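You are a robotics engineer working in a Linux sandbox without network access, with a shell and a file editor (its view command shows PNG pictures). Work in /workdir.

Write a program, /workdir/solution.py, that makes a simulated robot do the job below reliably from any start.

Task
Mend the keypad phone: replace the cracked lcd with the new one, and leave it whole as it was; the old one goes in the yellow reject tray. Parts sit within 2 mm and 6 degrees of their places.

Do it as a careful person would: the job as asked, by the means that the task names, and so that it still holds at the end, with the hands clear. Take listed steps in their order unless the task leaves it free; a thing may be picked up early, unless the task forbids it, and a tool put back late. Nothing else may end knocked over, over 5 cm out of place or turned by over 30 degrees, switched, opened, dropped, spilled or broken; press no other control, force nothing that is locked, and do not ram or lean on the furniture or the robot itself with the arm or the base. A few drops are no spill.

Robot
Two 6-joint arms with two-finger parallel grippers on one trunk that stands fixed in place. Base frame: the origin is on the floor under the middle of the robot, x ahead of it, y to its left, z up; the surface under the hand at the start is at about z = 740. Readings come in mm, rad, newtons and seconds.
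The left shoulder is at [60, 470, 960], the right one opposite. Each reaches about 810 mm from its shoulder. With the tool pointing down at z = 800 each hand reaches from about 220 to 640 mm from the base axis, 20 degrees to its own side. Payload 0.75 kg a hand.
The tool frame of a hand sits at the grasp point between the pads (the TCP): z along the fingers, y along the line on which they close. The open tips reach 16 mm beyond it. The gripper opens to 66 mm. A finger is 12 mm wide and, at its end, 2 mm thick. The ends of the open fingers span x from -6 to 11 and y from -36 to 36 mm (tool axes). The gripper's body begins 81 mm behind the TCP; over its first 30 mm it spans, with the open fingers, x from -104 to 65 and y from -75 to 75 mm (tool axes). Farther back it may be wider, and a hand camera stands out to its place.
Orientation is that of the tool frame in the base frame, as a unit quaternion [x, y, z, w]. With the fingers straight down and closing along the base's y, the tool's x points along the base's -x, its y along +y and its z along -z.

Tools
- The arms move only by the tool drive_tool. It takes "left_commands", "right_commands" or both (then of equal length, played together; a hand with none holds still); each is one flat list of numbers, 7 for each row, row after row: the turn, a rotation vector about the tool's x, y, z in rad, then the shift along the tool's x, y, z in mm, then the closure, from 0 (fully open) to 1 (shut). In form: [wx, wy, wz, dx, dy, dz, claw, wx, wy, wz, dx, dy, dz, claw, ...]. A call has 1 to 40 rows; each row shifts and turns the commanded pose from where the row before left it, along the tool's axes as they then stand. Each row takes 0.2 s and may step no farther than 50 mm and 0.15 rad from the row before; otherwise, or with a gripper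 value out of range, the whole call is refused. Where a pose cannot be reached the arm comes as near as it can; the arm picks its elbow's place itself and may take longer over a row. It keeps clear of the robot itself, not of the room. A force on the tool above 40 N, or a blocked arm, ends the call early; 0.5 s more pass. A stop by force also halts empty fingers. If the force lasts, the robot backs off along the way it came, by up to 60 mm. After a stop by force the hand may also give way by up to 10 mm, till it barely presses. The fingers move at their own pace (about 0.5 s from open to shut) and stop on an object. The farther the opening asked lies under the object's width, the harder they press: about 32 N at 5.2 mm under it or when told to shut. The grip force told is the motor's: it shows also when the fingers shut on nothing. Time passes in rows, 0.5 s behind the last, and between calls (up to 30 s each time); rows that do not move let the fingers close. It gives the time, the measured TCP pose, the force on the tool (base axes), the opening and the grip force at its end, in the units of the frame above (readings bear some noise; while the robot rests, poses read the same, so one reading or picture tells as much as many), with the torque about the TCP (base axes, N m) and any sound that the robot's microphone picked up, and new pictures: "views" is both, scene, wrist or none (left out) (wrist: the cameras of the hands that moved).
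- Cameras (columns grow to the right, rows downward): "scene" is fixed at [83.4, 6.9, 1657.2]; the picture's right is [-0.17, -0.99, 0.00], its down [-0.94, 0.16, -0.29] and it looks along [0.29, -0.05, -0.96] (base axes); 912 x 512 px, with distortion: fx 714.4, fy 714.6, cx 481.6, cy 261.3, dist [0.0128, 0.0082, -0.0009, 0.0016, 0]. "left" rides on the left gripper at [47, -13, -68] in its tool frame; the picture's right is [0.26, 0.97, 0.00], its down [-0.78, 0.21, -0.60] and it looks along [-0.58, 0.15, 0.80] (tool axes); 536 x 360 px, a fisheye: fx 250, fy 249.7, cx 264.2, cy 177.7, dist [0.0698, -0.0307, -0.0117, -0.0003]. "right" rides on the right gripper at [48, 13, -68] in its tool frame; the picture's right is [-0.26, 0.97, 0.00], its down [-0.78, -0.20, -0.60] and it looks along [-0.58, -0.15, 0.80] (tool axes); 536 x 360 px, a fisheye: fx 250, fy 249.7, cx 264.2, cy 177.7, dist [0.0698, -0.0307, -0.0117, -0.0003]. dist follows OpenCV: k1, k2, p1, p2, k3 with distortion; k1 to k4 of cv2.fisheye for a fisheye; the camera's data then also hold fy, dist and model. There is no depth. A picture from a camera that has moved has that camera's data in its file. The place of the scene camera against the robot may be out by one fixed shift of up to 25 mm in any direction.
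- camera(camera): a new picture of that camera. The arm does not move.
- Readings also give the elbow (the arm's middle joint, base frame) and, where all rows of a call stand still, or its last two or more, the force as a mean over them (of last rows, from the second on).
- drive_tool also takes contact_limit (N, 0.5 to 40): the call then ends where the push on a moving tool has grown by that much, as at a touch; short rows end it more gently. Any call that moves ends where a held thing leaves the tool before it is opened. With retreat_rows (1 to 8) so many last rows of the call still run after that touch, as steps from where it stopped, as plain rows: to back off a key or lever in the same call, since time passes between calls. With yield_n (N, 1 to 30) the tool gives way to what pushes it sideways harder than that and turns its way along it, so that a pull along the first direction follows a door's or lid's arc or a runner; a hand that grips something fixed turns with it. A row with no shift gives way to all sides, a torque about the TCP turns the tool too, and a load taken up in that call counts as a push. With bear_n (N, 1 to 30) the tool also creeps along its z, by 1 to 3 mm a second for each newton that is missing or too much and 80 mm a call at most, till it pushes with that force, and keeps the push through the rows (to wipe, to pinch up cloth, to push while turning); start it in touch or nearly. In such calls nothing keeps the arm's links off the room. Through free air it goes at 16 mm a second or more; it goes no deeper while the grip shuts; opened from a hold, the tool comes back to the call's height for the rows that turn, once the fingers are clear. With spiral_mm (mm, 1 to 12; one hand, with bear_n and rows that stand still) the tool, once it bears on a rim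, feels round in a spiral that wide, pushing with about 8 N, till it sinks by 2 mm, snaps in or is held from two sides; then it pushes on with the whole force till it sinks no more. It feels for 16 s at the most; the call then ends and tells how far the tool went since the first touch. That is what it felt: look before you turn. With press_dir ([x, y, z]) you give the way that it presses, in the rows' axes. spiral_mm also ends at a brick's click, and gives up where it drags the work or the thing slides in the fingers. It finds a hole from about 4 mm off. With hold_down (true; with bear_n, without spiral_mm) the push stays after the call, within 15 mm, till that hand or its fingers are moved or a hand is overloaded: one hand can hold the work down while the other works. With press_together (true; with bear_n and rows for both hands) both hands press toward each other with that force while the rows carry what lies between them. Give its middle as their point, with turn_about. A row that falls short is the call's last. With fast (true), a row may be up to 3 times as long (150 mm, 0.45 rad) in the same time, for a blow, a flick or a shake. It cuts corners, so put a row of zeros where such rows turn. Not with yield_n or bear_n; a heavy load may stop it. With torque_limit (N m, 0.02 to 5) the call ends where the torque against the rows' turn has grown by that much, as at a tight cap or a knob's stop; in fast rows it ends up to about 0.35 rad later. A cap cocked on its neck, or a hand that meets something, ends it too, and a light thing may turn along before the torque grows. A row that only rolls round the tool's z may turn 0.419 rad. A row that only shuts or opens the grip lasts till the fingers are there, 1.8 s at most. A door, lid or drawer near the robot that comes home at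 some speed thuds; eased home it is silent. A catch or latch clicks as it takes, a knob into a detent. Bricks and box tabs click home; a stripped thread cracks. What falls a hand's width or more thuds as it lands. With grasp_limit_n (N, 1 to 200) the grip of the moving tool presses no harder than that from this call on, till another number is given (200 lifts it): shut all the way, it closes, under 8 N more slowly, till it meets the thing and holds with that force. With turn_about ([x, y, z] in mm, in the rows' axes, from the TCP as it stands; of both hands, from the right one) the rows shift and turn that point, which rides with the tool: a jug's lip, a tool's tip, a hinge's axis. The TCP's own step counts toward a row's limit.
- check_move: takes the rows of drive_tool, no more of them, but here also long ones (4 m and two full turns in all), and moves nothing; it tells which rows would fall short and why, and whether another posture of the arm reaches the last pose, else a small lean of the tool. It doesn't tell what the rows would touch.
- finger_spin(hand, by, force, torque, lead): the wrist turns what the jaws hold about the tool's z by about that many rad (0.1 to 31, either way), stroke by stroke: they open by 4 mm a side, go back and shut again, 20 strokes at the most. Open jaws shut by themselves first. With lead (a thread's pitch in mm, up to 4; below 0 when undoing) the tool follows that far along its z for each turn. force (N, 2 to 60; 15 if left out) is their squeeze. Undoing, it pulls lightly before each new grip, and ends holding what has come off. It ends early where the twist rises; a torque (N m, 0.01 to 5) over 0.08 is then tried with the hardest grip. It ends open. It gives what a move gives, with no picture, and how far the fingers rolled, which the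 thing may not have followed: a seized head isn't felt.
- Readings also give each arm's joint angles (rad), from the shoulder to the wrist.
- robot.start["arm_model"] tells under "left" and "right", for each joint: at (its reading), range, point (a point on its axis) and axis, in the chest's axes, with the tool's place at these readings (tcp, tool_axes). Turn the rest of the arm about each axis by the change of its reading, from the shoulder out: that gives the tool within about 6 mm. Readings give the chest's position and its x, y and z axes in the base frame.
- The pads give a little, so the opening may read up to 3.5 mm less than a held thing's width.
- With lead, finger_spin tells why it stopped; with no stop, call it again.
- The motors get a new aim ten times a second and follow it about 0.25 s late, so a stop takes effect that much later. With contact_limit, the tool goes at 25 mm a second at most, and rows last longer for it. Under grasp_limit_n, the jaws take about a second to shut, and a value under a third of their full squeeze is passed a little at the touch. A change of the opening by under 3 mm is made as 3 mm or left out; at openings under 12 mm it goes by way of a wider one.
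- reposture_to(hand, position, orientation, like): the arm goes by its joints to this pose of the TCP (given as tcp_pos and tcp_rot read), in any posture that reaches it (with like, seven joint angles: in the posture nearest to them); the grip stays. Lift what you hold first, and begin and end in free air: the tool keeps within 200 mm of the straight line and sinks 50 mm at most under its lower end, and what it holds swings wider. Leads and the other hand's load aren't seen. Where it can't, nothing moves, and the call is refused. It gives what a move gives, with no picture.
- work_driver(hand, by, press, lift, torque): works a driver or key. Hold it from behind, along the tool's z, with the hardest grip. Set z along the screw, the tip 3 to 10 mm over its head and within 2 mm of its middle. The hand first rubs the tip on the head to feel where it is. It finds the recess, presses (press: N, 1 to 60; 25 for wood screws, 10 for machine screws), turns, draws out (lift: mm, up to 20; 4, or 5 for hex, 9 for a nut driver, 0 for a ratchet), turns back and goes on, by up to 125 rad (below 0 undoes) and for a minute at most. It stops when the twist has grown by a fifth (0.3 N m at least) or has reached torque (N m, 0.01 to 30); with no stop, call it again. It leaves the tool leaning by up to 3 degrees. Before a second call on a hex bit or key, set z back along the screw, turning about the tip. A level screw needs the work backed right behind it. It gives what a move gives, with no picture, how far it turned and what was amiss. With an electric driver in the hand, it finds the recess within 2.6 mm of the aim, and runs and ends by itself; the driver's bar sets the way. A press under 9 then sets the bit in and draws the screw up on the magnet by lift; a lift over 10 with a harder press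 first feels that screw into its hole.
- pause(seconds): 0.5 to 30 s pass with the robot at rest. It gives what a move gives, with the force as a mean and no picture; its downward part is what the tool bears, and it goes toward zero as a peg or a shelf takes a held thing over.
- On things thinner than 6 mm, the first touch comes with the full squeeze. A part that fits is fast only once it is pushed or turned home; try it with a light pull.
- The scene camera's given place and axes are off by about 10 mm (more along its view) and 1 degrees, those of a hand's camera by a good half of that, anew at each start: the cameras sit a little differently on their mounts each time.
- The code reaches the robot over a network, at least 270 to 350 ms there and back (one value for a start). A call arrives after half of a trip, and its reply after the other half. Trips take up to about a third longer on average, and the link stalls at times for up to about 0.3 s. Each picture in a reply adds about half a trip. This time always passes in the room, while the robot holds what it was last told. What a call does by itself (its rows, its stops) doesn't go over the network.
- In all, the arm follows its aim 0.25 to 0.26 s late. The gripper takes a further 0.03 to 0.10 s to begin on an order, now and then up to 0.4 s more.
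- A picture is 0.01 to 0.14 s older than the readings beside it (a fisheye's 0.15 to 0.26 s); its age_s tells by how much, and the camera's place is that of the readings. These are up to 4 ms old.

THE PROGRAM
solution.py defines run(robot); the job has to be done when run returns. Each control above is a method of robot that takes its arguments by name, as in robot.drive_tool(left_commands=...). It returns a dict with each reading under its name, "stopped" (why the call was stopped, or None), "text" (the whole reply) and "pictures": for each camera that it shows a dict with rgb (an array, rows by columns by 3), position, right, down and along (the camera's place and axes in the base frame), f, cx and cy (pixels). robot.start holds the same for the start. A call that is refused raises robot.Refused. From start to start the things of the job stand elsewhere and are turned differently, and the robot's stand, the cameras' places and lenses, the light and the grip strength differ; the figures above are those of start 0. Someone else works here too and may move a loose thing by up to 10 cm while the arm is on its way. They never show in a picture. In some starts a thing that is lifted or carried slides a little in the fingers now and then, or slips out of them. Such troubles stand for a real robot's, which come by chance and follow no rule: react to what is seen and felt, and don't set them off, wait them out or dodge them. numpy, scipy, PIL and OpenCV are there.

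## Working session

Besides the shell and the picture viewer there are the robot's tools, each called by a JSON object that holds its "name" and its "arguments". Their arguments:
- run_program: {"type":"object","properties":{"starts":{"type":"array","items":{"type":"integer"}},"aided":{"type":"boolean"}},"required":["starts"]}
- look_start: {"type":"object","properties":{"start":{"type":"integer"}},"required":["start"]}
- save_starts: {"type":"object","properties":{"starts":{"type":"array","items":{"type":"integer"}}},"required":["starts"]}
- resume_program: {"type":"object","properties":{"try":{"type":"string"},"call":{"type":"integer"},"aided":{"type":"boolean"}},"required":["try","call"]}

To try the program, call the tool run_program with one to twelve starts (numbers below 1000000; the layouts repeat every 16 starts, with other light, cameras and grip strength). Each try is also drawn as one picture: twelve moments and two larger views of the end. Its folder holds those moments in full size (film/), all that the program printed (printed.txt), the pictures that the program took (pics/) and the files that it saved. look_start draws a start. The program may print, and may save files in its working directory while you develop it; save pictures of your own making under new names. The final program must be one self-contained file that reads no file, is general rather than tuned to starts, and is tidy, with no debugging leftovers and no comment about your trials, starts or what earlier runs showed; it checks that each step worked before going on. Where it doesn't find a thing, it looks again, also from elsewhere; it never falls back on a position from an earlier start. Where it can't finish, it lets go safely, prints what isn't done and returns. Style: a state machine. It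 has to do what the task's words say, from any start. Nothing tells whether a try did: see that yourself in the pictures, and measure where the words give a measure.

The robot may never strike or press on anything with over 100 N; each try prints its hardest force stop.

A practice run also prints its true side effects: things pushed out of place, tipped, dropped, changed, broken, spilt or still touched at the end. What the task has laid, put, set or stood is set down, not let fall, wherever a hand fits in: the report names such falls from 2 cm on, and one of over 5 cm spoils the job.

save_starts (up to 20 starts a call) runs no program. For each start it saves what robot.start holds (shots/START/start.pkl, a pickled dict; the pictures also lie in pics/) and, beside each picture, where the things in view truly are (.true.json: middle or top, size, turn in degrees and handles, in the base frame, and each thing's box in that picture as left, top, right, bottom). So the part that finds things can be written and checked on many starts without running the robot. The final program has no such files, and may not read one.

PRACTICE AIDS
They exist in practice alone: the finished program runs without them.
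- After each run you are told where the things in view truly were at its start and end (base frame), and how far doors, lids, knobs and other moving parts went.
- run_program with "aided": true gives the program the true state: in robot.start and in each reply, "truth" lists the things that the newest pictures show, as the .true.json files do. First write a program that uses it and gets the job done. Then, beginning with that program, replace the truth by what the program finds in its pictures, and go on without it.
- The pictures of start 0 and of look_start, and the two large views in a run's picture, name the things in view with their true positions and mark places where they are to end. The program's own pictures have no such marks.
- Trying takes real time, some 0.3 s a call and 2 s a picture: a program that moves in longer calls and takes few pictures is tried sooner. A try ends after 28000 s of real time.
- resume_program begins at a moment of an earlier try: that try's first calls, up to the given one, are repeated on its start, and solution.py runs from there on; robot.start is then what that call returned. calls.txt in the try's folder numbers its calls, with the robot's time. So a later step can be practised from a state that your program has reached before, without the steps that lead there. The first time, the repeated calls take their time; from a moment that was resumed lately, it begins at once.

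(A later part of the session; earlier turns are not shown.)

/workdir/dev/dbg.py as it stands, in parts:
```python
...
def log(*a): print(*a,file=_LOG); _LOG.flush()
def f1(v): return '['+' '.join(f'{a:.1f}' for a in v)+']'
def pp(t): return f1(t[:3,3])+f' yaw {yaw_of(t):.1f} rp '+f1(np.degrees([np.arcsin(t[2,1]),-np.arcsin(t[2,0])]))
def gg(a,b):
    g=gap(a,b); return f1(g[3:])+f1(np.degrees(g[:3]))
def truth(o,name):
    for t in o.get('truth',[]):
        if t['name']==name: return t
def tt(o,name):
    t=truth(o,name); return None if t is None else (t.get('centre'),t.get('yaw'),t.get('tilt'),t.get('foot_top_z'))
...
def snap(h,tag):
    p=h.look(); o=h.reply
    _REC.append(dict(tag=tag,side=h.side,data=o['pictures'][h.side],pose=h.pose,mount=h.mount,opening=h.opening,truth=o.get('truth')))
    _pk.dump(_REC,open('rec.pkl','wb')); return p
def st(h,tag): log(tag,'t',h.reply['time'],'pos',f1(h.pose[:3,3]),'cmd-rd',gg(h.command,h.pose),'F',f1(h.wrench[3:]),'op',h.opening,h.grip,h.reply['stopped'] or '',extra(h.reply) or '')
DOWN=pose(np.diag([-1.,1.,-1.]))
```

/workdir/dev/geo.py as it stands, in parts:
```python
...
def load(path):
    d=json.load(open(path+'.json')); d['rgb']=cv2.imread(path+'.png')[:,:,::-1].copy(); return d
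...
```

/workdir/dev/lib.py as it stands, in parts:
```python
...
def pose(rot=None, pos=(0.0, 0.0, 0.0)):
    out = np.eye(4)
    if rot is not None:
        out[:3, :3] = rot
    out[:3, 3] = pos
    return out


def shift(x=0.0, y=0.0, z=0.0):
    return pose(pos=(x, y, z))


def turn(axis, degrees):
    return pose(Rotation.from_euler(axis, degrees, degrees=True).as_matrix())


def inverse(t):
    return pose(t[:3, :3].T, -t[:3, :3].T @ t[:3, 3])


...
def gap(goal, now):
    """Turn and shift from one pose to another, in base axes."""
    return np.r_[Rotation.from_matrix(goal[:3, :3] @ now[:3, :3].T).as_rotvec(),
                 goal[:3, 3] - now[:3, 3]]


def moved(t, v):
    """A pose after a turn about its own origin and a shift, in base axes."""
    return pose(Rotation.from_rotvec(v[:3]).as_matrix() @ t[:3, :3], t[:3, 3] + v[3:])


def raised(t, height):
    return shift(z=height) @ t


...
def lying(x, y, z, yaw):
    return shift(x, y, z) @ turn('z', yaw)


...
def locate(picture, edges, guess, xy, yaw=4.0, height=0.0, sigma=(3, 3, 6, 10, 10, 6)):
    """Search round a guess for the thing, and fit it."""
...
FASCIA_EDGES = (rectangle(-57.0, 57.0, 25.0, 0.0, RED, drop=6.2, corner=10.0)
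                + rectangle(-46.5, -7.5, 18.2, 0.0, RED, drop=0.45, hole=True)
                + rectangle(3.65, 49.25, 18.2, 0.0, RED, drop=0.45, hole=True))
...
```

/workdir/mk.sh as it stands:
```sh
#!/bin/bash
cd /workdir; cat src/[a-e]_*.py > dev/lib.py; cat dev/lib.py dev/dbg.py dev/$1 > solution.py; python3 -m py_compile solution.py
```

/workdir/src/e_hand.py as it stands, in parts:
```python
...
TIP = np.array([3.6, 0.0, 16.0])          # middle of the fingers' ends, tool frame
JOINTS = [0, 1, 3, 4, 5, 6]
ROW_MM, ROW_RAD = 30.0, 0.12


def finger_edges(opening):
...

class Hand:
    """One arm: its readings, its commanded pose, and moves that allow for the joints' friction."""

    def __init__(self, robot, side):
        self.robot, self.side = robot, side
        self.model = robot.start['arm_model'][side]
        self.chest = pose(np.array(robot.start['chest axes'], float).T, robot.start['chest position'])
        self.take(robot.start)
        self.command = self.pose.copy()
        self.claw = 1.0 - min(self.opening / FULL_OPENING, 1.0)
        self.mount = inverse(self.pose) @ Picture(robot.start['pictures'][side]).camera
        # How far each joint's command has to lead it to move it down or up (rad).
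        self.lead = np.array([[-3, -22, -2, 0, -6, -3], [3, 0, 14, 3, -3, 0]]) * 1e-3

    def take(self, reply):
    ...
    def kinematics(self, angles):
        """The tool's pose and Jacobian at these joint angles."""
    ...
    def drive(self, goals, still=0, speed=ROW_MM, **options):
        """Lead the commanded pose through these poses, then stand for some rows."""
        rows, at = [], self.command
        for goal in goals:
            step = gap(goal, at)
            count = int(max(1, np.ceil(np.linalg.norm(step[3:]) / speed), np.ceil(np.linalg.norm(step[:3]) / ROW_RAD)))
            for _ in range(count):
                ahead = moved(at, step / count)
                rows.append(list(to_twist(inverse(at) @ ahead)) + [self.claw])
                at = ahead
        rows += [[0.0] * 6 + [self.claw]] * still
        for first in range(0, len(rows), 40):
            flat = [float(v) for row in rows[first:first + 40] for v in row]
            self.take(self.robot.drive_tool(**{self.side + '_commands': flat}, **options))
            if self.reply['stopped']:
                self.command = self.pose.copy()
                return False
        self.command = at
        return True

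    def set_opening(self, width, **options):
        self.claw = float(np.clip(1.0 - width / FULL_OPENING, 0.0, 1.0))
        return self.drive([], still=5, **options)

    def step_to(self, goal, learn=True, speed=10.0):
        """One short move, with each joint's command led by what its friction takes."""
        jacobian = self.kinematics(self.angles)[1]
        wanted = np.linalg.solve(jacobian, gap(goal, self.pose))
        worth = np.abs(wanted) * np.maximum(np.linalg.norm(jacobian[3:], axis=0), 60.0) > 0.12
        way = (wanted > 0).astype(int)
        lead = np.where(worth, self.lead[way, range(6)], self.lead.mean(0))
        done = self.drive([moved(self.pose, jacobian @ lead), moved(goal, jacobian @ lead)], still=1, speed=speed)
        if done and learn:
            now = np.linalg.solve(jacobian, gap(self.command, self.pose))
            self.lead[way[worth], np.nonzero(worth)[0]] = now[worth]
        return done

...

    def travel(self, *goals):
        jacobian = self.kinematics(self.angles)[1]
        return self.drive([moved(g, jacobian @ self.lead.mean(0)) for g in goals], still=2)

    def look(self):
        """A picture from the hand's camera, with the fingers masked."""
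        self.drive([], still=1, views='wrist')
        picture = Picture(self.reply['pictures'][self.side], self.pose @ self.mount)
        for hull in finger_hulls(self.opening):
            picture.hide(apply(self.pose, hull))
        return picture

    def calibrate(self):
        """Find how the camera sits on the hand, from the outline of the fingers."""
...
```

```bash
cd /workdir; cat runs/007_start9/log.txt | cut -c1-220
```

```text
mount 1.0 140 [0.18 0.18 0.12 0.05 0.06 0.14] [49.7 -14.0 -76.6] yaw 75.2 rp [-36.6 -0.0]
fascia 0.9890909090909091 272 [0.7  0.24 0.07 0.06 0.04 0.23] [378.2 80.9 772.5] yaw -92.1 rp [0.8 0.9]
  miss [1.4 -1.6 1.2][-0.4 -0.3 -0.2] [ -3.   -22.    -2.     0.5   -9.48  -6.21] [ 2.63  0.29  9.14  3.   -3.    0.  ]
  miss [-0.5 -0.2 0.7][-0.0 0.0 0.3] [ -2.46 -22.    -1.78   0.5   -8.14  -0.43] [ 2.63  0.29  9.14  3.   -3.    0.  ]
  miss [-0.5 -0.0 0.4][0.1 0.0 0.2] [ -2.46 -22.21  -1.78   0.5   -8.14  -0.43] [3.67 0.29 9.14 2.34 0.56 4.33]
  miss [-0.1 0.5 0.4][0.0 0.1 0.2] [ -2.46 -22.21  -1.89   2.02  -8.14  -0.43] [2.69 0.29 9.14 2.34 3.38 5.71]
  miss [0.7 -0.3 0.0][-0.1 -0.0 -0.1] [ -3.53 -21.39  -1.89   2.02  -8.14  -0.43] [2.69 0.29 9.14 3.33 2.08 5.71]
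  miss [-0.7 0.8 -0.6][0.2 0.3 -0.1] [ -4.1  -21.39  -2.22   2.02  -3.29  -4.48] [2.69 1.58 9.14 5.28 2.08 5.71]
  miss [0.3 -1.1 -0.4][-0.2 -0.3 0.2] [ -2.63 -21.39  -1.36   2.02  -3.29   0.87] [ 2.69  1.86  9.14  3.6  -4.84  5.71]
  miss [0.6 -0.9 0.7][-0.4 -0.3 0.0] [ -2.63 -21.39  -1.36   2.35 -11.     0.87] [ 2.73 -0.94 11.59  3.6  -4.84  5.93]
fascia 1.0 275 [0.49 0.15 0.05 0.05 0.04 0.13] [377.3 80.7 772.4] yaw -92.1 rp [0.9 0.9]
  miss [-2.3 1.8 -1.4][0.4 0.3 -0.2] [ -2.63 -21.39  -1.36   0.86  -8.52   0.87] [ 4.66 -2.31 19.23  3.6  -4.84  5.93]
  miss [1.5 -1.3 1.7][-0.5 -0.1 -0.2] [ -2.63 -23.01  -1.36   4.36  -8.52   0.87] [ 2.74 -2.31 15.74  3.6  -7.62  5.93]
  miss [-1.5 1.0 -1.1][0.2 0.2 -0.0] [ -1.59 -23.59   3.82   4.36  -8.56   1.28] [ 2.74 -2.31 15.74  3.89 -7.62  5.93]
  miss [0.0 -0.1 0.6][-0.0 0.1 -0.2] [ -1.59 -24.14   3.82   4.36  -8.56   1.28] [ 2.17 -2.31 14.34  3.89 -7.62  5.93]
  miss [0.0 0.3 -1.1][-0.1 -0.1 -0.0] [ -1.79 -23.84   7.29   4.36  -8.56   0.9 ] [  2.17  -2.31  14.34   3.41 -12.81   5.93]
  miss [0.4 -0.5 1.4][0.0 0.2 -0.0] [ -1.79 -23.84   7.29   4.36   0.26   0.9 ] [  2.17  -1.19   6.71   3.41 -12.81   5.93]
  miss [0.6 -0.7 0.9][-0.1 -0.1 -0.0] [ -1.7  -23.84   2.85   4.36   0.26   0.57] [  2.17  -0.74   6.71   3.05 -10.24   5.93]
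  miss [0.0 -0.2 -0.3][-0.1 -0.1 -0.0] [ -1.7  -23.84   3.56   4.36   0.26   0.57] [  2.17  -0.6    6.71   3.05 -12.52   5.93]
fascia 1.0 272 [0.36 0.11 0.05 0.04 0.03 0.1 ] [376.8 80.5 772.5] yaw -92.4 rp [1.0 0.9]
  miss [0.5 -0.2 -0.9][-0.1 -0.3 -0.2]
  miss [-1.2 0.3 -0.2][0.1 0.2 -0.3]
  miss [-0.2 0.3 -1.5][0.2 0.1 0.1]
  miss [0.1 -0.6 0.0][-0.1 -0.0 -0.4]
at grasp t 67.4 pos [376.2 77.4 781.9] cmd-rd [0.0 -1.2 4.6][-0.5 -0.2 -0.3] F [2.4 -2.2 -1.4] op 58.0 0.1  
fascia 0.9962406015037594 265 [0.28 0.09 0.04 0.04 0.03 0.07] [376.5 80.3 772.4] yaw -92.3 rp [1.0 0.7] in tool [1.0 0.3 6.5] yaw 0.2 rp [0.2 -0.3]
shut t 70.8 pos [376.3 77.7 782.0] cmd-rd [-0.1 -1.5 4.5][-0.5 -0.2 -0.2] F [3.1 -4.4 -0.2] op 48.8 33.3  
fascia 1.0 247 [0.29 0.09 0.04 0.04 0.03 0.07] [376.6 80.3 772.4] yaw -92.3 rp [1.2 0.7] in tool [1.2 -0.0 6.4] yaw 0.3 rp [0.3 -0.2]
pull t 73.4 pos [376.3 77.7 782.0] cmd-rd [-0.1 -1.5 7.0][-0.4 -0.3 -0.2] F [3.7 -5.1 -2.9] op 48.8 32.9  
      ([376.0, 80.0, 771.0], -90.0, 0, [767.0, 774.0])
pull t 74.6 pos [375.5 78.7 782.3] cmd-rd [0.7 -2.5 9.2][-0.8 -0.5 -0.3] F [2.3 -2.6 -3.2] op 48.8 32.6  ['heard: pop']
      ([375.0, 81.0, 771.0], -90.0, 0, [767.0, 774.0])
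pull t 75.9 pos [376.1 78.1 784.2] cmd-rd [0.1 -1.9 9.8][-0.5 -0.4 -0.3] F [3.6 -3.4 -3.4] op 48.8 32.6  
      ([376.0, 80.0, 773.0], -90.0, 0, [769.0, 776.0])
pull t 77.1 pos [375.9 78.2 784.7] cmd-rd [0.3 -2.0 11.8][-0.6 -0.5 -0.2] F [2.8 -3.6 -4.3] op 48.8 33.2  
      ([376.0, 80.0, 773.0], -90.0, 0, [770.0, 777.0])
pull t 78.3 pos [374.4 79.9 785.5] cmd-rd [1.8 -3.7 13.5][-1.2 -0.9 -0.2] F [2.6 -2.9 -5.2] op 48.8 32.9  
      ([374.0, 82.0, 774.0], -90.0, 1, [770.0, 778.0])
pull t 79.6 pos [373.9 80.6 786.9] cmd-rd [2.3 -4.4 14.6][-1.3 -1.0 -0.2] F [0.6 -0.8 -4.7] op 48.8 32.5  
      ([373.0, 83.0, 775.0], -90.0, 1, [771.0, 780.0])
pull t 80.8 pos [374.4 80.1 789.1] cmd-rd [1.8 -3.9 14.9][-1.2 -0.9 -0.2] F [2.0 -2.2 -4.6] op 48.8 33.3  
      ([374.0, 83.0, 778.0], -90.0, 1, [773.0, 782.0])
pull t 82.0 pos [373.8 80.6 791.2] cmd-rd [2.4 -4.4 15.3][-1.3 -1.0 -0.2] F [1.3 -0.5 -4.6] op 48.8 33.0  
      ([373.0, 83.0, 780.0], -90.0, 1, [775.0, 784.0])
pull t 83.3 pos [374.0 80.5 794.3] cmd-rd [2.2 -4.3 14.7][-1.2 -1.0 -0.2] F [1.8 -1.4 -5.5] op 48.8 33.0  
      ([373.0, 83.0, 783.0], -90.0, 1, [778.0, 787.0])
fascia 0.9676113360323887 239 [0.3  0.09 0.04 0.04 0.03 0.08] [374.2 83.1 785.0] yaw -92.3 rp [0.5 1.5] in tool [1.2 -0.0 6.2] yaw 0.3 rp [0.3 -0.1]
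```

```bash
cd /workdir/dev; cat > vw.py <<'E'
import sys,pickle,cv2,numpy as np
# vw.py run cols scale tag[@crop] ...
rec=pickle.load(open(f'/workdir/runs/{sys.argv[1]}/rec.pkl','rb')); cols=int(sys.argv[2]); sc=float(sys.argv[3]); ims=[]
for t in sys.argv[4:]:
    crop=None
    if '@' in t: t,c=t.split('@'); crop=[int(x) for x in c.split(',')]
    r=rec[int(t)] if t.lstrip('-').isdigit() else [r for r in rec if r['tag']==t][-1]
    im=r['data']['rgb'][:,:,::-1]
    if crop: im=im[crop[1]:crop[3],crop[0]:crop[2]]
    im=cv2.resize(im,None,fx=sc,fy=sc,interpolation=cv2.INTER_CUBIC if sc>1 else cv2.INTER_AREA); cv2.putText(im,r['tag'],(4,14),0,0.5,(0,255,255),1); ims.append(im)
h=max(i.shape[0] for i in ims); w=max(i.shape[1] for i in ims)
ims=[cv2.copyMakeBorder(i,0,h-i.shape[0],0,w-i.shape[1],0) for i in ims]
while len(ims)%cols: ims.append(np.zeros_like(ims[0]))
cv2.imwrite('/workdir/pics/m.png',np.vstack([np.hstack(ims[i:i+cols]) for i in range(0,len(ims),cols)]))
E
python3 vw.py 007_start9 4 1.3 shut@120,0,420,300 pulled@120,0,420,300 up@120,0,420,300 side@120,0,420,300
```

```text
(no output)
```

View /workdir/pics/m.png

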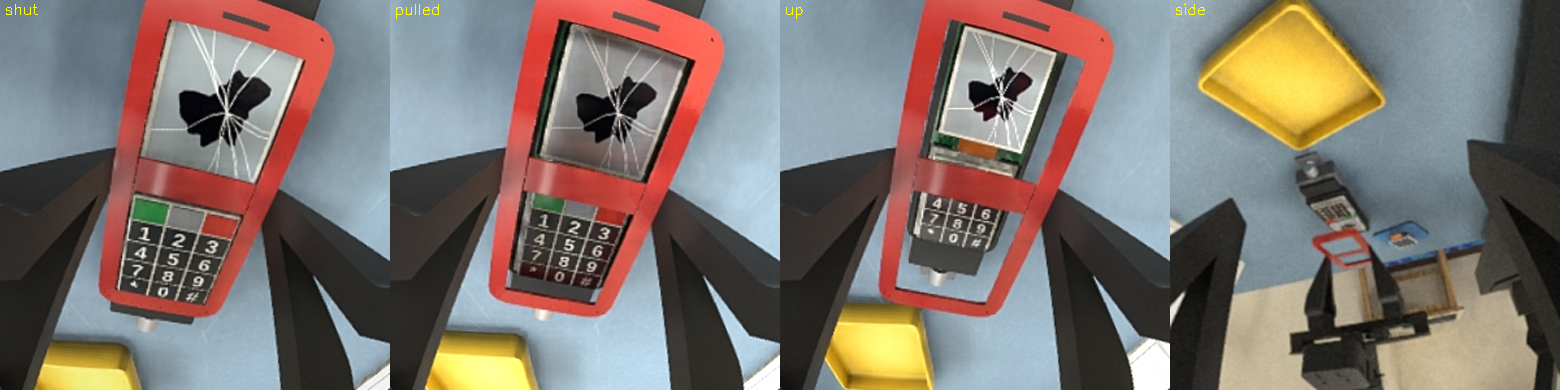

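```bash
cd /workdir; cat > dev/e5.py <<'E'
def run(robot):
    L=Hand(robot,'left'); R=Hand(robot,'right')
    R.travel(shift(300,-300,1000)@DOWN)
    L.travel(lying(376,80,820,-90)@DOWN); L.drive([],still=10)
    rec=[]
    C0=L.command.copy(); P0=L.pose.copy(); J=L.kinematics(L.angles)[1]
    for j,amp,n in ((0,8,8),(1,24,12),(2,24,12),(3,12,6),(4,12,6)):
        seq=list(np.linspace(0,amp,n+1)[1:])+[amp]*4+list(np.linspace(amp,-amp,2*n+1)[1:])+[-amp]*4+list(np.linspace(-amp,0,n+1)[1:])
        for a in seq:
            dq=np.zeros(6); dq[j]=a*1e-3
            L.drive([moved(C0,J@dq)],still=1)
            rec.append((j,a,L.reply['time'],np.linalg.solve(J,gap(L.pose,C0))*1e3,L.angles*1e3,J[:3].T@L.wrench[:3]+J[3:].T@L.wrench[3:]/1000,L.pose[:3,3]-P0[:3,3]))
    _pk.dump(rec,open('id.pkl','wb'))
E
./mk.sh e5.py
cat > dev/t6.py <<'E'
import pickle,sys,numpy as np,cv2
rec=pickle.load(open(f'/workdir/runs/{sys.argv[1]}/id.pkl','rb'))
im=np.full((640,1500,3),255,np.uint8); n=len(rec); X=lambda i:int(20+i*1460/n)
cols=[(255,0,0),(0,0,255),(0,160,0),(200,0,200),(0,160,200),(90,90,90)]
for v in range(-30,41,10):
    cv2.line(im,(0,360-8*v),(1500,360-8*v),(220,220,220)); cv2.putText(im,str(v),(0,360-8*v),0,0.4,(0,0,0))
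for i,r in enumerate(rec):
    cv2.circle(im,(X(i),int(360-8*r[1])),2,cols[r[0]],1)
    if i:
        for j in range(5): cv2.line(im,(X(i-1),int(360-8*rec[i-1][3][j])),(X(i),int(360-8*r[3][j])),cols[j],1)
cv2.imwrite('/workdir/pics/m.png',im)
lead=np.array([np.eye(6)[r[0]]*r[1]-r[3] for r in rec]); tau=np.array([r[5] for r in rec])
for j in range(5):
    k=np.polyfit(lead[:,j],tau[:,j],1); print(j,k*[1000,1],np.std(tau[:,j]-np.polyval(k,lead[:,j])), 'angle-vs-pose sd',np.std(np.array([r[4][j]-r[3][j] for r in rec])))
E
```

```text
(no output)
```

{"name": "run_program", "arguments": {"starts": [9]}}

```text
start 9: the program ran to its end; ended at 282 s after 219 calls; force stops 0; side effects: none; picture: runs/008_start9/film.png
truly, at the start (base frame, mm): key mat middle [376.0, 53.0, 772.0], turned -90.0 degrees; keypad phone body middle [376.0, 80.0, 764.0], turned -90.0 degrees; new lcd middle [323.0, 258.0, 754.0], turned -74.0 degrees; fascia middle [376.0, 80.0, 770.0], turned -90.0 degrees; cracked lcd middle [376.0, 100.0, 770.0], turned -90.0 degrees; yellow reject tray top [342.0, -118.0, 744.0], turned -74.0 degrees; reject tray middle [342.0, -118.0, 751.0], turned -74.0 degrees; spares board middle [321.0, 265.0, 746.0], turned -74.0 degrees; keypad leaflet middle [676.0, -8.0, 873.0], turned -96.0 degrees; black test plug middle [395.0, -420.0, 745.0], turned -90.0 degrees
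truly, at the end (base frame, mm): key mat middle [376.0, 53.0, 772.0], turned -90.0 degrees; keypad phone body middle [376.0, 80.0, 764.0], turned -90.0 degrees; new lcd middle [323.0, 258.0, 754.0], turned -74.0 degrees; fascia middle [376.0, 80.0, 770.0], turned -90.0 degrees; cracked lcd middle [376.0, 100.0, 770.0], turned -90.0 degrees; yellow reject tray top [342.0, -118.0, 744.0], turned -74.0 degrees; spares board middle [321.0, 265.0, 746.0], turned -74.0 degrees; reject tray middle [342.0, -118.0, 751.0], turned -74.0 degrees; black test plug middle [395.0, -420.0, 745.0], turned -90.0 degrees; keypad leaflet middle [676.0, -8.0, 873.0], turned -96.0 degrees; black test lead middle [268.0, -470.0, 742.0]; black test plug middle [395.0, -520.0, 745.0], turned -90.0 degrees; supply switch middle [536.0, -503.0, 817.0], slid to 0.0 (shut 0.0, open 14.0)
truly, parts that move: supply switch slides from 0 (shut) to 14 (open) mm: 0 at the start, 0 to 0 on the way, 0 at the end
```

```bash
cd /workdir; python3 dev/t6.py 008_start9
```

```text
0 [-14.69277082  -0.0425475 ] 0.2629576775158649 angle-vs-pose sd 0.6323700597775951
1 [-47.24924962  -0.25525379] 0.48613880636655615 angle-vs-pose sd 0.8219968183729809
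2 [-79.84651721   0.58561197] 1.0507685540910998 angle-vs-pose sd 1.312618320173492
3 [ 1.1958384  -0.01831263] 0.09815443083026353 angle-vs-pose sd 1.1435362622648437
4 [-65.73795852  -0.24574439] 0.6252134338648914 angle-vs-pose sd 1.4137005262466904
```

View /workdir/pics/m.png

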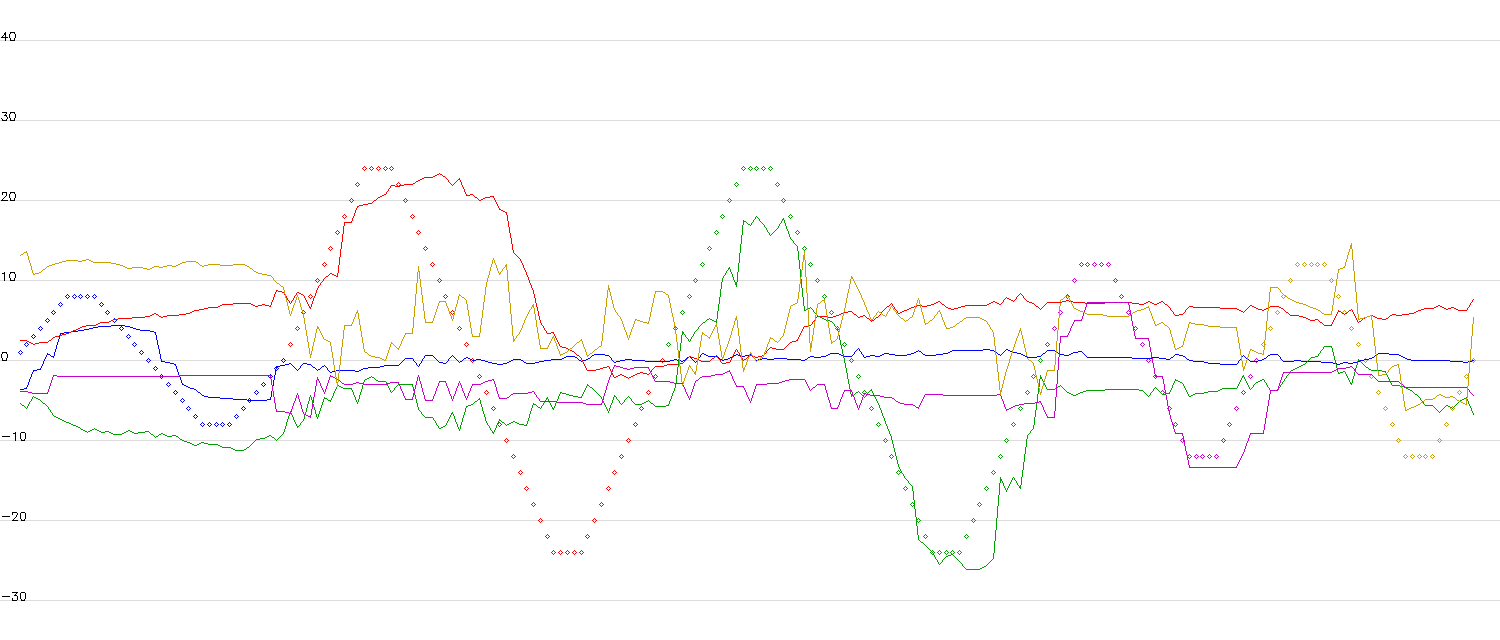

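```bash
cd /workdir; python3 - <<'E'
import pickle,numpy as np
np.set_printoptions(precision=1, suppress=True, linewidth=200)
rec=pickle.load(open('runs/008_start9/id.pkl','rb'))
for r in rec[52:76]: print(r[0],r[1],r[2],(r[4]-rec[0][4]).round().astype(int),r[3]-rec[0][3],r[6])
E
```

```text
1 24 76.7 [ 3 19 -2  2 -7 -2] [  2.7  17.2   3.4   0.9 -12.7  -1.8] [-1.7 -0.4 -9.5]
1 24 77.9 [ 3 19 -2  2 -9 -2] [  2.7  18.    2.7   0.9 -12.7  -1.9] [-1.6 -0.5 -9.7]
1 24 79.2 [ 3 21  0  2 -9 -2] [  3.   18.3   2.8   0.9 -13.2  -1.6] [-1.7 -0.6 -9.9]
1 24 80.5 [ 3 21  0  2 -9 -2] [  2.9  19.5   1.4   1.1 -11.   -1.8] [ -1.8  -0.5 -10.1]
1 22.0 81.8 [ 3 21  0  2 -9 -2] [  3.   19.3   2.4   1.1 -11.8  -1.7] [ -1.9  -0.4 -10.3]
1 20.0 83.0 [ 3 21  0  2 -7 -2] [ 3.8 19.6  2.4 -0.9 -9.8 -1.4] [ -2.2  -0.1 -10.4]
1 18.0 84.3 [ 3 21  0  2 -7 -2] [ 3.8 19.6  2.4 -0.9 -9.8 -1.4] [ -2.2  -0.1 -10.4]
1 16.0 85.6 [ 3 21 -2  2  0 -2] [ 2.9 20.  -0.7  2.  -1.4 -3.7] [-2.7  0.4 -9.8]
1 14.0 86.8 [ 3 21 -3  2 -7 -2] [ 4.2 20.4 -1.8 -1.2 -8.5 -0.9] [-1.7 -1.  -9.7]
1 12.0 88.1 [ 3 21 -3  2 -7 -2] [ 4.2 20.4 -1.8 -1.2 -8.5 -0.9] [-1.7 -1.  -9.7]
1 10.0 89.3 [ 3 21 -3  2 -7 -2] [ 3.4 20.9 -3.1  1.3 -5.8 -2.9] [-1.8 -0.9 -9.6]
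1 8.0 90.5 [ 3 21 -3  2 -5  0] [ 3.2 20.5 -2.7  1.3 -5.8 -3. ] [-1.8 -0.8 -9.5]
1 6.0 91.7 [ 3 21 -3  2 -7  0] [ 4.2 19.4 -1.1 -1.2 -8.1 -0.8] [-1.8 -0.9 -9.4]
1 4.0 93.0 [ 5 21 -3  0 -5  0] [ 3.4 20.2 -3.4  1.3 -4.9 -2.9] [-1.8 -0.9 -9.2]
1 2.0 94.2 [ 5 21 -3  0 -4  0] [ 4.  18.2 -0.4 -0.9 -5.7 -1.2] [-2.1 -0.4 -9. ]
1 0.0 95.5 [ 5 19 -3  2 -7  0] [  3.6  18.3  -0.1   0.9 -10.2   0.4] [-1.7 -1.1 -9.1]
1 -2.0 96.7 [ 5 19 -3  2 -5 -2] [  3.7  17.5   0.6   0.8 -10.2  -2.4] [-1.8 -1.  -8.9]
1 -4.0 98.0 [ 5 19 -3  2 -4 -2] [ 3.4 17.9 -2.4  1.3 -3.6 -2.8] [-2.  -0.7 -8.3]
1 -6.0 99.2 [ 3 19 -3  2  0 -2] [ 3.2 18.  -3.7  1.6 -0.4 -3.1] [-2.1 -0.5 -8. ]
1 -8.0 100.6 [ 5 17 -3 -2  0  2] [ 3.1 16.5 -1.9 -0.9 -2.4  0.7] [-1.7 -0.2 -7.7]
1 -10.0 101.8 [ 5 17 -5 -2  0  2] [ 3.2 16.1 -2.7 -0.9 -1.2  0.8] [-1.7 -0.3 -7.3]
1 -12.0 103.0 [ 5 12 -3 -2 -9  2] [  3.6  11.   -2.2  -0.3 -10.8   1. ] [-0.4 -2.4 -4.9]
1 -14.0 104.3 [ 5 10 -3 -2 -9  2] [ 3.6 10.2 -2.6 -0.3 -9.6  1. ] [-0.4 -2.4 -4.4]
1 -16.0 105.5 [ 5  8 -2 -2 -7  2] [ 3.2  8.5 -2.7 -0.3 -7.7  0.6] [-0.3 -2.2 -3.5]
```

```bash
cd /workdir; cat > dev/e6.py <<'E'
def step(h,goal,law):
    J=h.kinematics(h.angles)[1]; g=gap(goal,h.pose)
    if law['dz']:
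        g[:3]=np.sign(g[:3])*np.maximum(np.abs(g[:3])-law['dz'],0)
    w=np.linalg.solve(J,g)
    size=np.abs(w)*np.maximum(np.linalg.norm(J[3:],axis=0),60.0)
    worth=size>law['worth']; way=(w>0).astype(int)
    mid=h.lead.mean(0); edge=h.lead[way,range(6)]
    frac=np.clip(size/law['soft'],0,1) if law['soft'] else 1.0
    frac=law['f0']+(1-law['f0'])*frac
    now=np.linalg.solve(J,gap(h.command,h.pose))
    idle=mid if law['idle']=='mid' else np.clip(now,mid-0.6*(mid-h.lead[0]),mid+0.6*(h.lead[1]-mid))
    lead=np.where(worth,mid+(edge-mid)*frac,idle)
    before=h.pose.copy()
    goals=[moved(h.pose,J@(lead+w))]
    if law['pre']: goals=[moved(h.pose,J@lead)]+goals
    rows=law['rows']; a=h.command
    if rows>1: goals=[moved(a,gap(goals[-1],a)*(k+1)/rows) for k in range(rows)]
    h.drive(goals,still=law['still'])
    went=np.linalg.solve(J,gap(h.pose,before))
    for j in np.nonzero(worth)[0]:
        h.lead[way[j],j]+=law['gain']*(w[j]-went[j]+(lead[j]-edge[j]))if abs(went[j])>0.3*abs(w[j]) else law['stuck']*(w[j]-went[j])
    h.lead[1]=np.maximum(h.lead[1],h.lead[0])
def run(robot):
    L=Hand(robot,'left'); R=Hand(robot,'right')
    R.travel(shift(300,-300,1000)@DOWN)
    c=truth(robot.start,'fascia')['centre']
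    C=lying(c[0],c[1],830,-90)@DOWN
    L.travel(C); L.drive([],still=10)
    base=dict(dz=0.003,worth=0.15,soft=0,f0=1,idle='mid',pre=True,rows=1,still=1,gain=0.4,stuck=0.8)
    laws={'A':base,'B':dict(base,idle='keep'),'C':dict(base,idle='keep',pre=False,rows=4),'D':dict(base,idle='keep',soft=1.5,f0=0.75),'E':dict(base,idle='keep',pre=False,still=0,gain=0.25),'F':dict(base,idle='keep',pre=False,rows=8,still=2)}
    for name,law in laws.items():
        rng=np.random.default_rng(1); errs=[]; lat=[]
        for k in range(5):
            G=shift(*rng.uniform(-4,4,3))@C; e=[]
            for i in range(6): step(L,G,law); e.append(np.linalg.norm(gap(G,L.pose)[3:]))
            errs.append(e)
            for i in range(5): G=raised(G,-2); step(L,G,law); lat.append(gap(G,L.pose)[3:])
        lat=np.array(lat)
        log(name,np.mean(errs,0),'frac<0.6',np.mean(np.array(errs)[:,2:]<0.6),'descent lat rms/max',np.sqrt((lat[:,:2]**2).sum(1).mean()).round(2),np.linalg.norm(lat[:,:2],axis=1).max().round(2),'z',lat[:,2].mean().round(2),lat[:,2].std().round(2),f1(L.lead[0]*1e3),f1(L.lead[1]*1e3))
E
./mk.sh e6.py
```

```text
(no output)
```

{"name": "run_program", "arguments": {"starts": [9,4], "aided": true}}

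```text
start 9: the program ran to its end; ended at 570 s after 333 calls; force stops 0; side effects: none; picture: runs/009_start9/film.png
truly, at the start (base frame, mm): key mat middle [376.0, 53.0, 772.0], turned -90.0 degrees; keypad phone body middle [376.0, 80.0, 764.0], turned -90.0 degrees; new lcd middle [323.0, 258.0, 754.0], turned -74.0 degrees; fascia middle [376.0, 80.0, 770.0], turned -90.0 degrees; cracked lcd middle [376.0, 100.0, 770.0], turned -90.0 degrees; yellow reject tray top [342.0, -118.0, 744.0], turned -74.0 degrees; reject tray middle [342.0, -118.0, 751.0], turned -74.0 degrees; spares board middle [321.0, 265.0, 746.0], turned -74.0 degrees; keypad leaflet middle [676.0, -8.0, 873.0], turned -96.0 degrees; black test plug middle [395.0, -420.0, 745.0], turned -90.0 degrees
truly, at the end (base frame, mm): key mat middle [376.0, 53.0, 772.0], turned -90.0 degrees; keypad phone body middle [376.0, 80.0, 764.0], turned -90.0 degrees; new lcd middle [323.0, 258.0, 754.0], turned -74.0 degrees; fascia middle [376.0, 80.0, 770.0], turned -90.0 degrees; cracked lcd middle [376.0, 100.0, 770.0], turned -90.0 degrees; yellow reject tray top [342.0, -118.0, 744.0], turned -74.0 degrees; spares board middle [321.0, 265.0, 746.0], turned -74.0 degrees; reject tray middle [342.0, -118.0, 751.0], turned -74.0 degrees; black test plug middle [395.0, -420.0, 745.0], turned -90.0 degrees; keypad leaflet middle [676.0, -8.0, 873.0], turned -96.0 degrees; black test lead middle [268.0, -470.0, 742.0]; black test plug middle [395.0, -520.0, 745.0], turned -90.0 degrees; supply switch middle [536.0, -503.0, 817.0], slid to 0.0 (shut 0.0, open 14.0)
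truly, parts that move: supply switch slides from 0 (shut) to 14 (open) mm: 0 at the start, 0 to 0 on the way, 0 at the end

start 4: the program did not end by itself; ended at 54790 s after 48093 calls; force stops 30, the hardest at 57 N; side effects: kp new on the floor; picture: runs/009_start4/film.png
truly, at the start (base frame, mm): key mat middle [426.0, -46.0, 772.0], turned -90.0 degrees; keypad phone body middle [426.0, -20.0, 764.0], turned -90.0 degrees; new lcd middle [352.0, 119.0, 754.0], turned -58.0 degrees; fascia middle [426.0, -20.0, 770.0], turned -90.0 degrees; cracked lcd middle [426.0, 0.0, 770.0], turned -90.0 degrees; yellow reject tray top [425.0, -213.0, 744.0], turned -59.0 degrees; reject tray middle [425.0, -213.0, 751.0], turned -59.0 degrees; spares board middle [348.0, 125.0, 746.0], turned -58.0 degrees; keypad leaflet middle [707.0, -92.0, 873.0], turned -75.0 degrees; black test plug middle [445.0, -520.0, 745.0], turned -90.0 degrees
truly, at the end (base frame, mm): key mat middle [365.0, 34.0, 744.0], turned -79.0 degrees; keypad phone body middle [425.0, -20.0, 764.0], turned -91.0 degrees; new lcd middle [-303.0, 277.0, 2.0], turned 22.0 degrees; fascia middle [340.0, 60.0, 748.0], turned -63.0 degrees; cracked lcd middle [363.0, 76.0, 742.0], turned -71.0 degrees; yellow reject tray top [425.0, -213.0, 744.0], turned -59.0 degrees; reject tray middle [425.0, -213.0, 751.0], turned -59.0 degrees; black test plug middle [445.0, -520.0, 745.0], turned -90.0 degrees; black test lead middle [318.0, -570.0, 742.0]; black test plug middle [445.0, -620.0, 745.0], turned -90.0 degrees
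truly, parts that move: supply switch slides from 0 (shut) to 14 (open) mm: 0 at the start, 0 to 0 on the way, 0 at the end
```

```bash
cd /workdir; cat runs/009_start*/log.txt
```

```text
A [361.23 349.88 290.4  269.35 216.28 245.61] frac<0.6 0.0 descent lat rms/max 331.12 827.08 z -205.0 252.79 [-23087.8 229.9 -422945.5 -37322.7 34904.6 -123595.3] [2392.9 208748.2 6678.9 33919.3 100050.3 84601.0]
B [401.2  393.3  361.9  575.24 458.9  445.24] frac<0.6 0.0 descent lat rms/max 434.1 1111.49 z -313.91 183.87 [-55048.4 -1271186.1 -2997188.3 -541784.1 -701310.9 -1354509.5] [149458.8 1491951.4 2504514.8 438218.6 774726.4 1227777.2]
C [678.09 966.14 931.26 864.   757.79 732.29] frac<0.6 0.0 descent lat rms/max 634.35 768.72 z -286.75 193.94 [-66845.4 -1777254.1 -4064447.6 -929712.8 -763752.6 -1808757.6] [159033.9 2020668.8 3531560.3 647875.1 1129744.7 1991283.6]
D [ 942.86  930.52  966.22 1120.95  988.59 1047.61] frac<0.6 0.0 descent lat rms/max 1010.2 1249.63 z -384.19 191.91 [-92144.9 -5855636.5 -33604860.4 -5433851.0 -15961659.7 -3879784.4] [4261099.2 16650332.4 11767476.1 2052934.1 4767918.1 2572781.2]
E [1332.08 1332.66 1332.01 1267.51 1268.06 1268.56] frac<0.6 0.0 descent lat rms/max 1197.42 1274.53 z -438.71 45.98 [-97541.1 -52764453.9 -71282145.2 -9761506.7 -34869314.3 -6397124.1] [4274301.1 35308556.1 106482507.6 3765774.2 52371466.1 9080946.8]
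A [1.53 1.28 1.57 1.27 1.   2.01] frac<0.6 0.15 descent lat rms/max 1.08 1.82 z 0.12 0.93 [-3.5 -25.2 -3.5 1.4 -8.1 -3.2] [3.4 2.1 13.1 7.0 -3.0 9.1]
B [1.47 1.37 1.06 1.15 1.33 0.84] frac<0.6 0.2 descent lat rms/max 0.81 1.62 z 0.08 0.77 [-6.5 -22.6 -7.0 0.6 -4.4 -4.2] [2.1 5.3 4.1 5.5 0.3 2.6]
C [1.68 1.42 1.11 1.45 0.79 1.09] frac<0.6 0.25 descent lat rms/max 1.06 2.31 z 0.28 1.26 [-5.4 -27.3 -1.8 -0.2 -8.2 -2.7] [1.0 2.8 14.7 4.6 -0.8 -0.1]
D [1.38 1.37 0.96 1.43 1.26 1.17] frac<0.6 0.25 descent lat rms/max 0.78 1.75 z 0.34 1.11 [-5.5 -22.5 -5.3 0.7 -7.1 -7.5] [1.5 4.3 15.7 7.1 0.2 2.0]
E [1.82 1.24 1.42 0.97 0.91 1.41] frac<0.6 0.25 descent lat rms/max 1.13 2.31 z 0.7 0.84 [-6.0 -28.2 3.8 1.7 -10.8 -8.3] [0.8 0.0 21.7 8.2 -7.6 -0.5]
F [1.13 1.6  1.46 1.15 1.3  1.31] frac<0.6 0.1 descent lat rms/max 1.53 3.17 z 0.13 1.23 [-4.4 -23.4 -2.2 3.5 -3.6 -2.6] [0.9 4.6 6.6 7.9 -1.7 6.5]
```

```bash
cd /workdir; rm -rf runs/009_start4; df -h . | tail -1; python3 - <<'E'
s=open('src/e_hand.py').read()
s=s.replace('''class Hand:
''','''class Stuck(Exception):
    """A step did not work, and the job can't go on."""


class Hand:
''',1)
s=s.replace('''        rows += [[0.0] * 6 + [self.claw]] * still
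''','''        rows += [[0.0] * 6 + [self.claw]] * still
        self.calls += 1
        if len(rows) > 120 or self.calls > MOST_CALLS:
            raise Stuck('the %s arm has moved more than the job should take' % self.side)
''')
s=s.replace("ROW_MM, ROW_RAD = 30.0, 0.12\n","ROW_MM, ROW_RAD = 30.0, 0.12\nMOST_CALLS = 1500\n")
s=s.replace("        self.command = self.pose.copy()\n        self.claw","        self.command = self.pose.copy()\n        self.calls = 0\n        self.claw")
s=s.replace("""            self.lead[way[worth], np.nonzero(worth)[0]] = now[worth]
""","""            self.lead[way[worth], np.nonzero(worth)[0]] = np.clip(now[worth], -0.04, 0.04)
""")
open('src/e_hand.py','w').write(s)
s=open('dev/dbg.py').read()
s+='''
import time as _time
_T0=_time.time(); WALL=900
_drive0=Hand.drive
def _drive(self,*a,**k):
    if _time.time()-_T0>WALL: raise SystemExit('watchdog')
    return _drive0(self,*a,**k)
Hand.drive=_drive
'''
open('dev/dbg.py','w').write(s)
E
cat > dev/e7.py <<'E'
def run(robot):
    L=Hand(robot,'left'); R=Hand(robot,'right')
    R.travel(shift(300,-300,1000)@DOWN)
    c=truth(robot.start,'fascia')['centre']
    C=lying(376,80,830,-90)@DOWN
    L.travel(C); L.drive([],still=5)
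    J=L.kinematics(L.angles)[1]
    down=np.linalg.solve(J,[0,0,0,0,0,-1.0]); log('per mm down',down*1e3)
    sg=np.where(down>0,1,-1); sg[[0,3,5]]=1
    band=np.array([8,26,16,6,10,8])*1e-3
    for name,dist,extra_,rows,still in (('v8',8,0,1,1),('v8x',8,0.004,1,1),('v8xslow',8,0.004,4,1),('v4x',4,0.004,1,1),('v8xx',8,0.008,2,1)):
        rng=np.random.default_rng(1); errs=[]; desc=[]; corr=np.zeros(6)
        for k in range(4):
            G=shift(*rng.uniform(-4,4,3))@C; e=[]
            for i in range(4):
                E=moved(G,corr); back=moved(E,-J@(down*dist+sg*(band+extra_))); near=moved(E,-J@(down*dist+sg*extra_))
                L.drive([back,back,near]+[moved(near,gap(E,near)*(n+1)/rows) for n in range(rows)],still=still)
                m=gap(G,L.pose); e.append(m[3:]); corr=np.clip(corr+0.8*m,[-.04]*3+[-15]*3,[.04]*3+[15]*3)
            errs.append(e)
            for d in (3,3):
                G=raised(G,-d); L.drive([raised(L.command,-d)],still=still); desc.append(gap(G,L.pose)[3:]-m[3:])
        errs=np.array(errs)
        log(name,np.linalg.norm(errs,axis=2).mean(0),'late rms',np.sqrt((errs[1:,1:]**2).mean((0,1))),'descent',np.array(desc).reshape(4,2,3).mean(0).ravel(),np.array(desc).reshape(4,2,3).std(0).ravel())
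E
./mk.sh e7.py
```

```text
/dev/vda        252G  1.6G   80G   2% /
```

{"name": "run_program", "arguments": {"starts": [9], "aided": true}}

```text
start 9: the program ran to its end; ended at 230 s after 123 calls; force stops 0; side effects: none; picture: runs/010_start9/film.png
truly, at the start (base frame, mm): key mat middle [376.0, 53.0, 772.0], turned -90.0 degrees; keypad phone body middle [376.0, 80.0, 764.0], turned -90.0 degrees; new lcd middle [323.0, 258.0, 754.0], turned -74.0 degrees; fascia middle [376.0, 80.0, 770.0], turned -90.0 degrees; cracked lcd middle [376.0, 100.0, 770.0], turned -90.0 degrees; yellow reject tray top [342.0, -118.0, 744.0], turned -74.0 degrees; reject tray middle [342.0, -118.0, 751.0], turned -74.0 degrees; spares board middle [321.0, 265.0, 746.0], turned -74.0 degrees; keypad leaflet middle [676.0, -8.0, 873.0], turned -96.0 degrees; black test plug middle [395.0, -420.0, 745.0], turned -90.0 degrees
truly, at the end (base frame, mm): key mat middle [376.0, 53.0, 772.0], turned -90.0 degrees; keypad phone body middle [376.0, 80.0, 764.0], turned -90.0 degrees; new lcd middle [323.0, 258.0, 754.0], turned -74.0 degrees; fascia middle [376.0, 80.0, 770.0], turned -90.0 degrees; cracked lcd middle [376.0, 100.0, 770.0], turned -90.0 degrees; yellow reject tray top [342.0, -118.0, 744.0], turned -74.0 degrees; spares board middle [321.0, 265.0, 746.0], turned -74.0 degrees; reject tray middle [342.0, -118.0, 751.0], turned -74.0 degrees; black test plug middle [395.0, -420.0, 745.0], turned -90.0 degrees; keypad leaflet middle [676.0, -8.0, 873.0], turned -96.0 degrees; black test lead middle [268.0, -470.0, 742.0]; black test plug middle [395.0, -520.0, 745.0], turned -90.0 degrees; supply switch middle [536.0, -503.0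, 817.0], slid to 0.0 (shut 0.0, open 14.0)
truly, parts that move: supply switch slides from 0 (shut) to 14 (open) mm: 0 at the start, 0 to 0 on the way, 0 at the end
```

```bash
cd /workdir; cat runs/010_start*/log.txt
```

```text
per mm down [ 0.    1.55  0.84 -0.01 -2.4   0.02]
v8 [2.54 1.17 1.29 1.52] late rms [0.62 0.84 0.7 ] descent [-0.02 -0.05  0.83 -0.05  0.18  0.7 ] [0.22 0.34 0.6  0.18 0.23 0.87]
v8x [1.74 1.63 1.72 1.21] late rms [1.22 0.65 0.63] descent [ 0.12  0.    0.03  0.2  -0.15  0.45] [0.4  0.25 0.62 0.39 0.32 1.03]
v8xslow [2.75 1.3  1.25 1.19] late rms [0.48 1.05 0.76] descent [ 0.2   0.4  -0.13  0.4   0.15 -0.  ] [0.21 0.19 0.38 0.38 0.32 0.46]
v4x [2.23 2.14 1.5  0.97] late rms [1.04 0.68 1.44] descent [ 0.17 -0.2  -0.62  0.35  0.2  -0.65] [0.15 0.25 0.47 0.32 0.22 0.65]
v8xx [1.95 1.43 2.04 1.23] late rms [0.74 1.31 0.63] descent [ 0.3  -0.08  0.58  0.2   0.47  0.13] [0.35 0.33 0.66 0.21 0.29 0.57]
```

```bash
cd /workdir; python3 - <<'E'
s=open('src/e_hand.py').read()
a=s.index("    def step_to("); b=s.index("    def travel(")
s=s[:a]+'''    def jacobian(self):
        return self.kinematics(self.angles)[1]

    def step_to(self, goal, learn=True):
        """One short move, with each joint's command led by what its friction takes."""
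        jacobian, before = self.jacobian(), self.pose
        miss = gap(goal, before)
        miss[:3] -= np.clip(miss[:3], -0.003, 0.003)
        wanted = np.clip(np.linalg.solve(jacobian, miss), -0.08, 0.08)
        size = np.abs(wanted) * np.maximum(np.linalg.norm(jacobian[3:], axis=0), 60.0)
        way = (wanted > 0).astype(int)
        middle, edge = self.lead.mean(0), self.lead[way, range(6)]
        slack = 0.3 * (self.lead[1] - self.lead[0])
        idle = np.clip(np.linalg.solve(jacobian, gap(self.command, before)), middle - slack, middle + slack)
        lead = np.where(size > 0.15, middle + (edge - middle) * np.clip(0.75 + size / 6, 0, 1), idle)
        done = self.drive([moved(before, jacobian @ lead), moved(before, jacobian @ (lead + wanted))],
                          still=1, speed=12.0)
        if done and learn:
            went = np.linalg.solve(jacobian, gap(self.pose, before))
            change = np.where(np.abs(went) > 0.3 * np.abs(wanted),
                              0.4 * (wanted - went + lead - edge), 0.8 * (wanted - went))
            self.lead[way, range(6)] += np.where(size > 0.15, np.clip(change, -0.005, 0.005), 0.0)
            self.lead = np.clip(np.sort(self.lead, axis=0), -MOST_LEAD, MOST_LEAD)
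        return done

    def settle(self, goal, across=0.6, height=0.8, degrees=0.7, tries=14):
        """Bring the read pose to the goal; the longer it takes, the more is let pass."""
        for count in range(tries):
            miss, ease = gap(goal, self.pose), 1.0 + max(0, count - 5) * 0.1
            if (np.hypot(miss[3], miss[4]) < across * ease and abs(miss[5]) < height * ease
                    and np.degrees(np.linalg.norm(miss[:3])) < degrees * ease):
                return True
            self.step_to(goal)
        return False

    def relax(self):
        """Put every joint's command in the middle of its friction band, so that nothing creeps."""
        self.drive([moved(self.pose, self.jacobian() @ self.lead.mean(0))], still=1)

    def plumb(self, height, still=1, speed=6.0):
        """Shift the command straight up or down, with the friction taken up first."""
        jacobian = self.jacobian()
        wanted = np.linalg.solve(jacobian, np.r_[np.zeros(5), np.sign(height)])
        now = np.linalg.solve(jacobian, gap(self.command, self.pose))
        edge = np.where(wanted > 0, np.maximum(now, self.lead[1]), np.minimum(now, self.lead[0]))
        start = moved(self.pose, jacobian @ np.where(np.abs(wanted) > 2e-4, edge, now))
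        return self.drive([start, raised(start, height)], still=still, speed=speed)

'''+s[b:]
s=s.replace("MOST_CALLS = 1500\n","MOST_CALLS = 1500\nMOST_LEAD = 0.045\n")
s=s.replace("[[-3, -22, -2, 0, -6, -3], [3, 0, 14, 3, -3, 0]]","[[-4, -24, -4, 0, -7, -4], [3, 2, 14, 6, -1, 3]]")
open('src/e_hand.py','w').write(s)
E
cat > dev/x0.py <<'E'
grasp=lambda x,z,tilt=0: shift(x,0,z)@DOWN@turn('y',tilt)@shift(*-TIP)
def inhand(L,T,tilt=0): return pp(inverse(L.pose@inverse(grasp(0,0,tilt)))@T)
def dump(L,**k):
    _pk.dump(dict(k,mount=L.mount,lead=L.lead,command=L.command,claw=L.claw,model=L.model),open('state.pkl','wb'))
def restore(robot,side,path):
    S=_pk.load(open(path,'rb')); L=Hand.__new__(Hand); L.robot=robot; L.side=side; L.calls=0; L.chest=shift(0,0,960)
    for k in('mount','lead','command','claw','model'): setattr(L,k,S[k])
    L.take(robot.start); return L,S
E
cat > dev/e8b.py <<'E'
def run(robot):
    L=Hand(robot,'left'); R=Hand(robot,'right')
    R.travel(shift(300,-300,1000)@DOWN)
    c=truth(robot.start,'fascia')['centre']; W=lying(c[0],c[1],774,-90)
    L.travel(raised(W@grasp(0,0),150),raised(W@grasp(0,0),60))
    f=L.calibrate(); log('mount',f.share,f.count,pp(L.mount))
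    p=L.look(); f=locate(p,FASCIA_EDGES,W,14,height=8); W=f.pose
    L.travel(raised(W@grasp(0,0),15)); L.set_opening(58)
    p=snap(L,'hover'); f=locate(p,FASCIA_EDGES,W,4); W=f.pose; log('fascia',f.share,f.count,pp(W))
    G=W@grasp(0,-6.5); n=L.calls
    L.settle(raised(G,9),1.5,1.5); L.settle(G); L.relax(); st(L,f'at grasp {L.calls-n}'); log(gg(G,L.pose))
    L.set_opening(0); G=L.pose.copy()
    L.plumb(4); st(L,'pull'); log(gg(G,L.pose),tt(L.reply,'fascia'))
    L.plumb(8); st(L,'pull'); log(gg(G,L.pose),tt(L.reply,'fascia'))
    P=shift(-95,0,-27)@G
    L.travel(raised(G,30),raised(P,50),raised(P,12)); L.settle(raised(P,6))
    for i in range(7): L.plumb(-2); st(L,'down'); log(gg(P,L.pose),tt(L.reply,'fascia'))
    L.relax(); snap(L,'parked'); L.set_opening(62); L.plumb(25); snap(L,'parked2'); log(tt(L.reply,'fascia'))
    L.set_opening(66)
    L.travel(raised(P,70),raised(G,45))
    for i,(x,z,t) in enumerate([(0,30,0),(-25,12,0),(25,12,0),(0,15,25),(25,12,30),(-25,12,30),(-20,14,-25)]):
        L.travel(W@grasp(x,z,t)); snap(L,f'open{i}')
    L.travel(raised(W@grasp(0,0),40))
    for i,(x,y) in enumerate([(25,0),(-25,0)]):
        L.travel(W@shift(x,y+10,0)@turn('z',90)@grasp(0,22,-25)); snap(L,f'side{i}')
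    L.travel(raised(W@grasp(0,0),40))
    dump(L,W=W)
E
cat dev/x0.py dev/e8b.py > dev/e8.py; ./mk.sh e8.py
```

```text
(no output)
```

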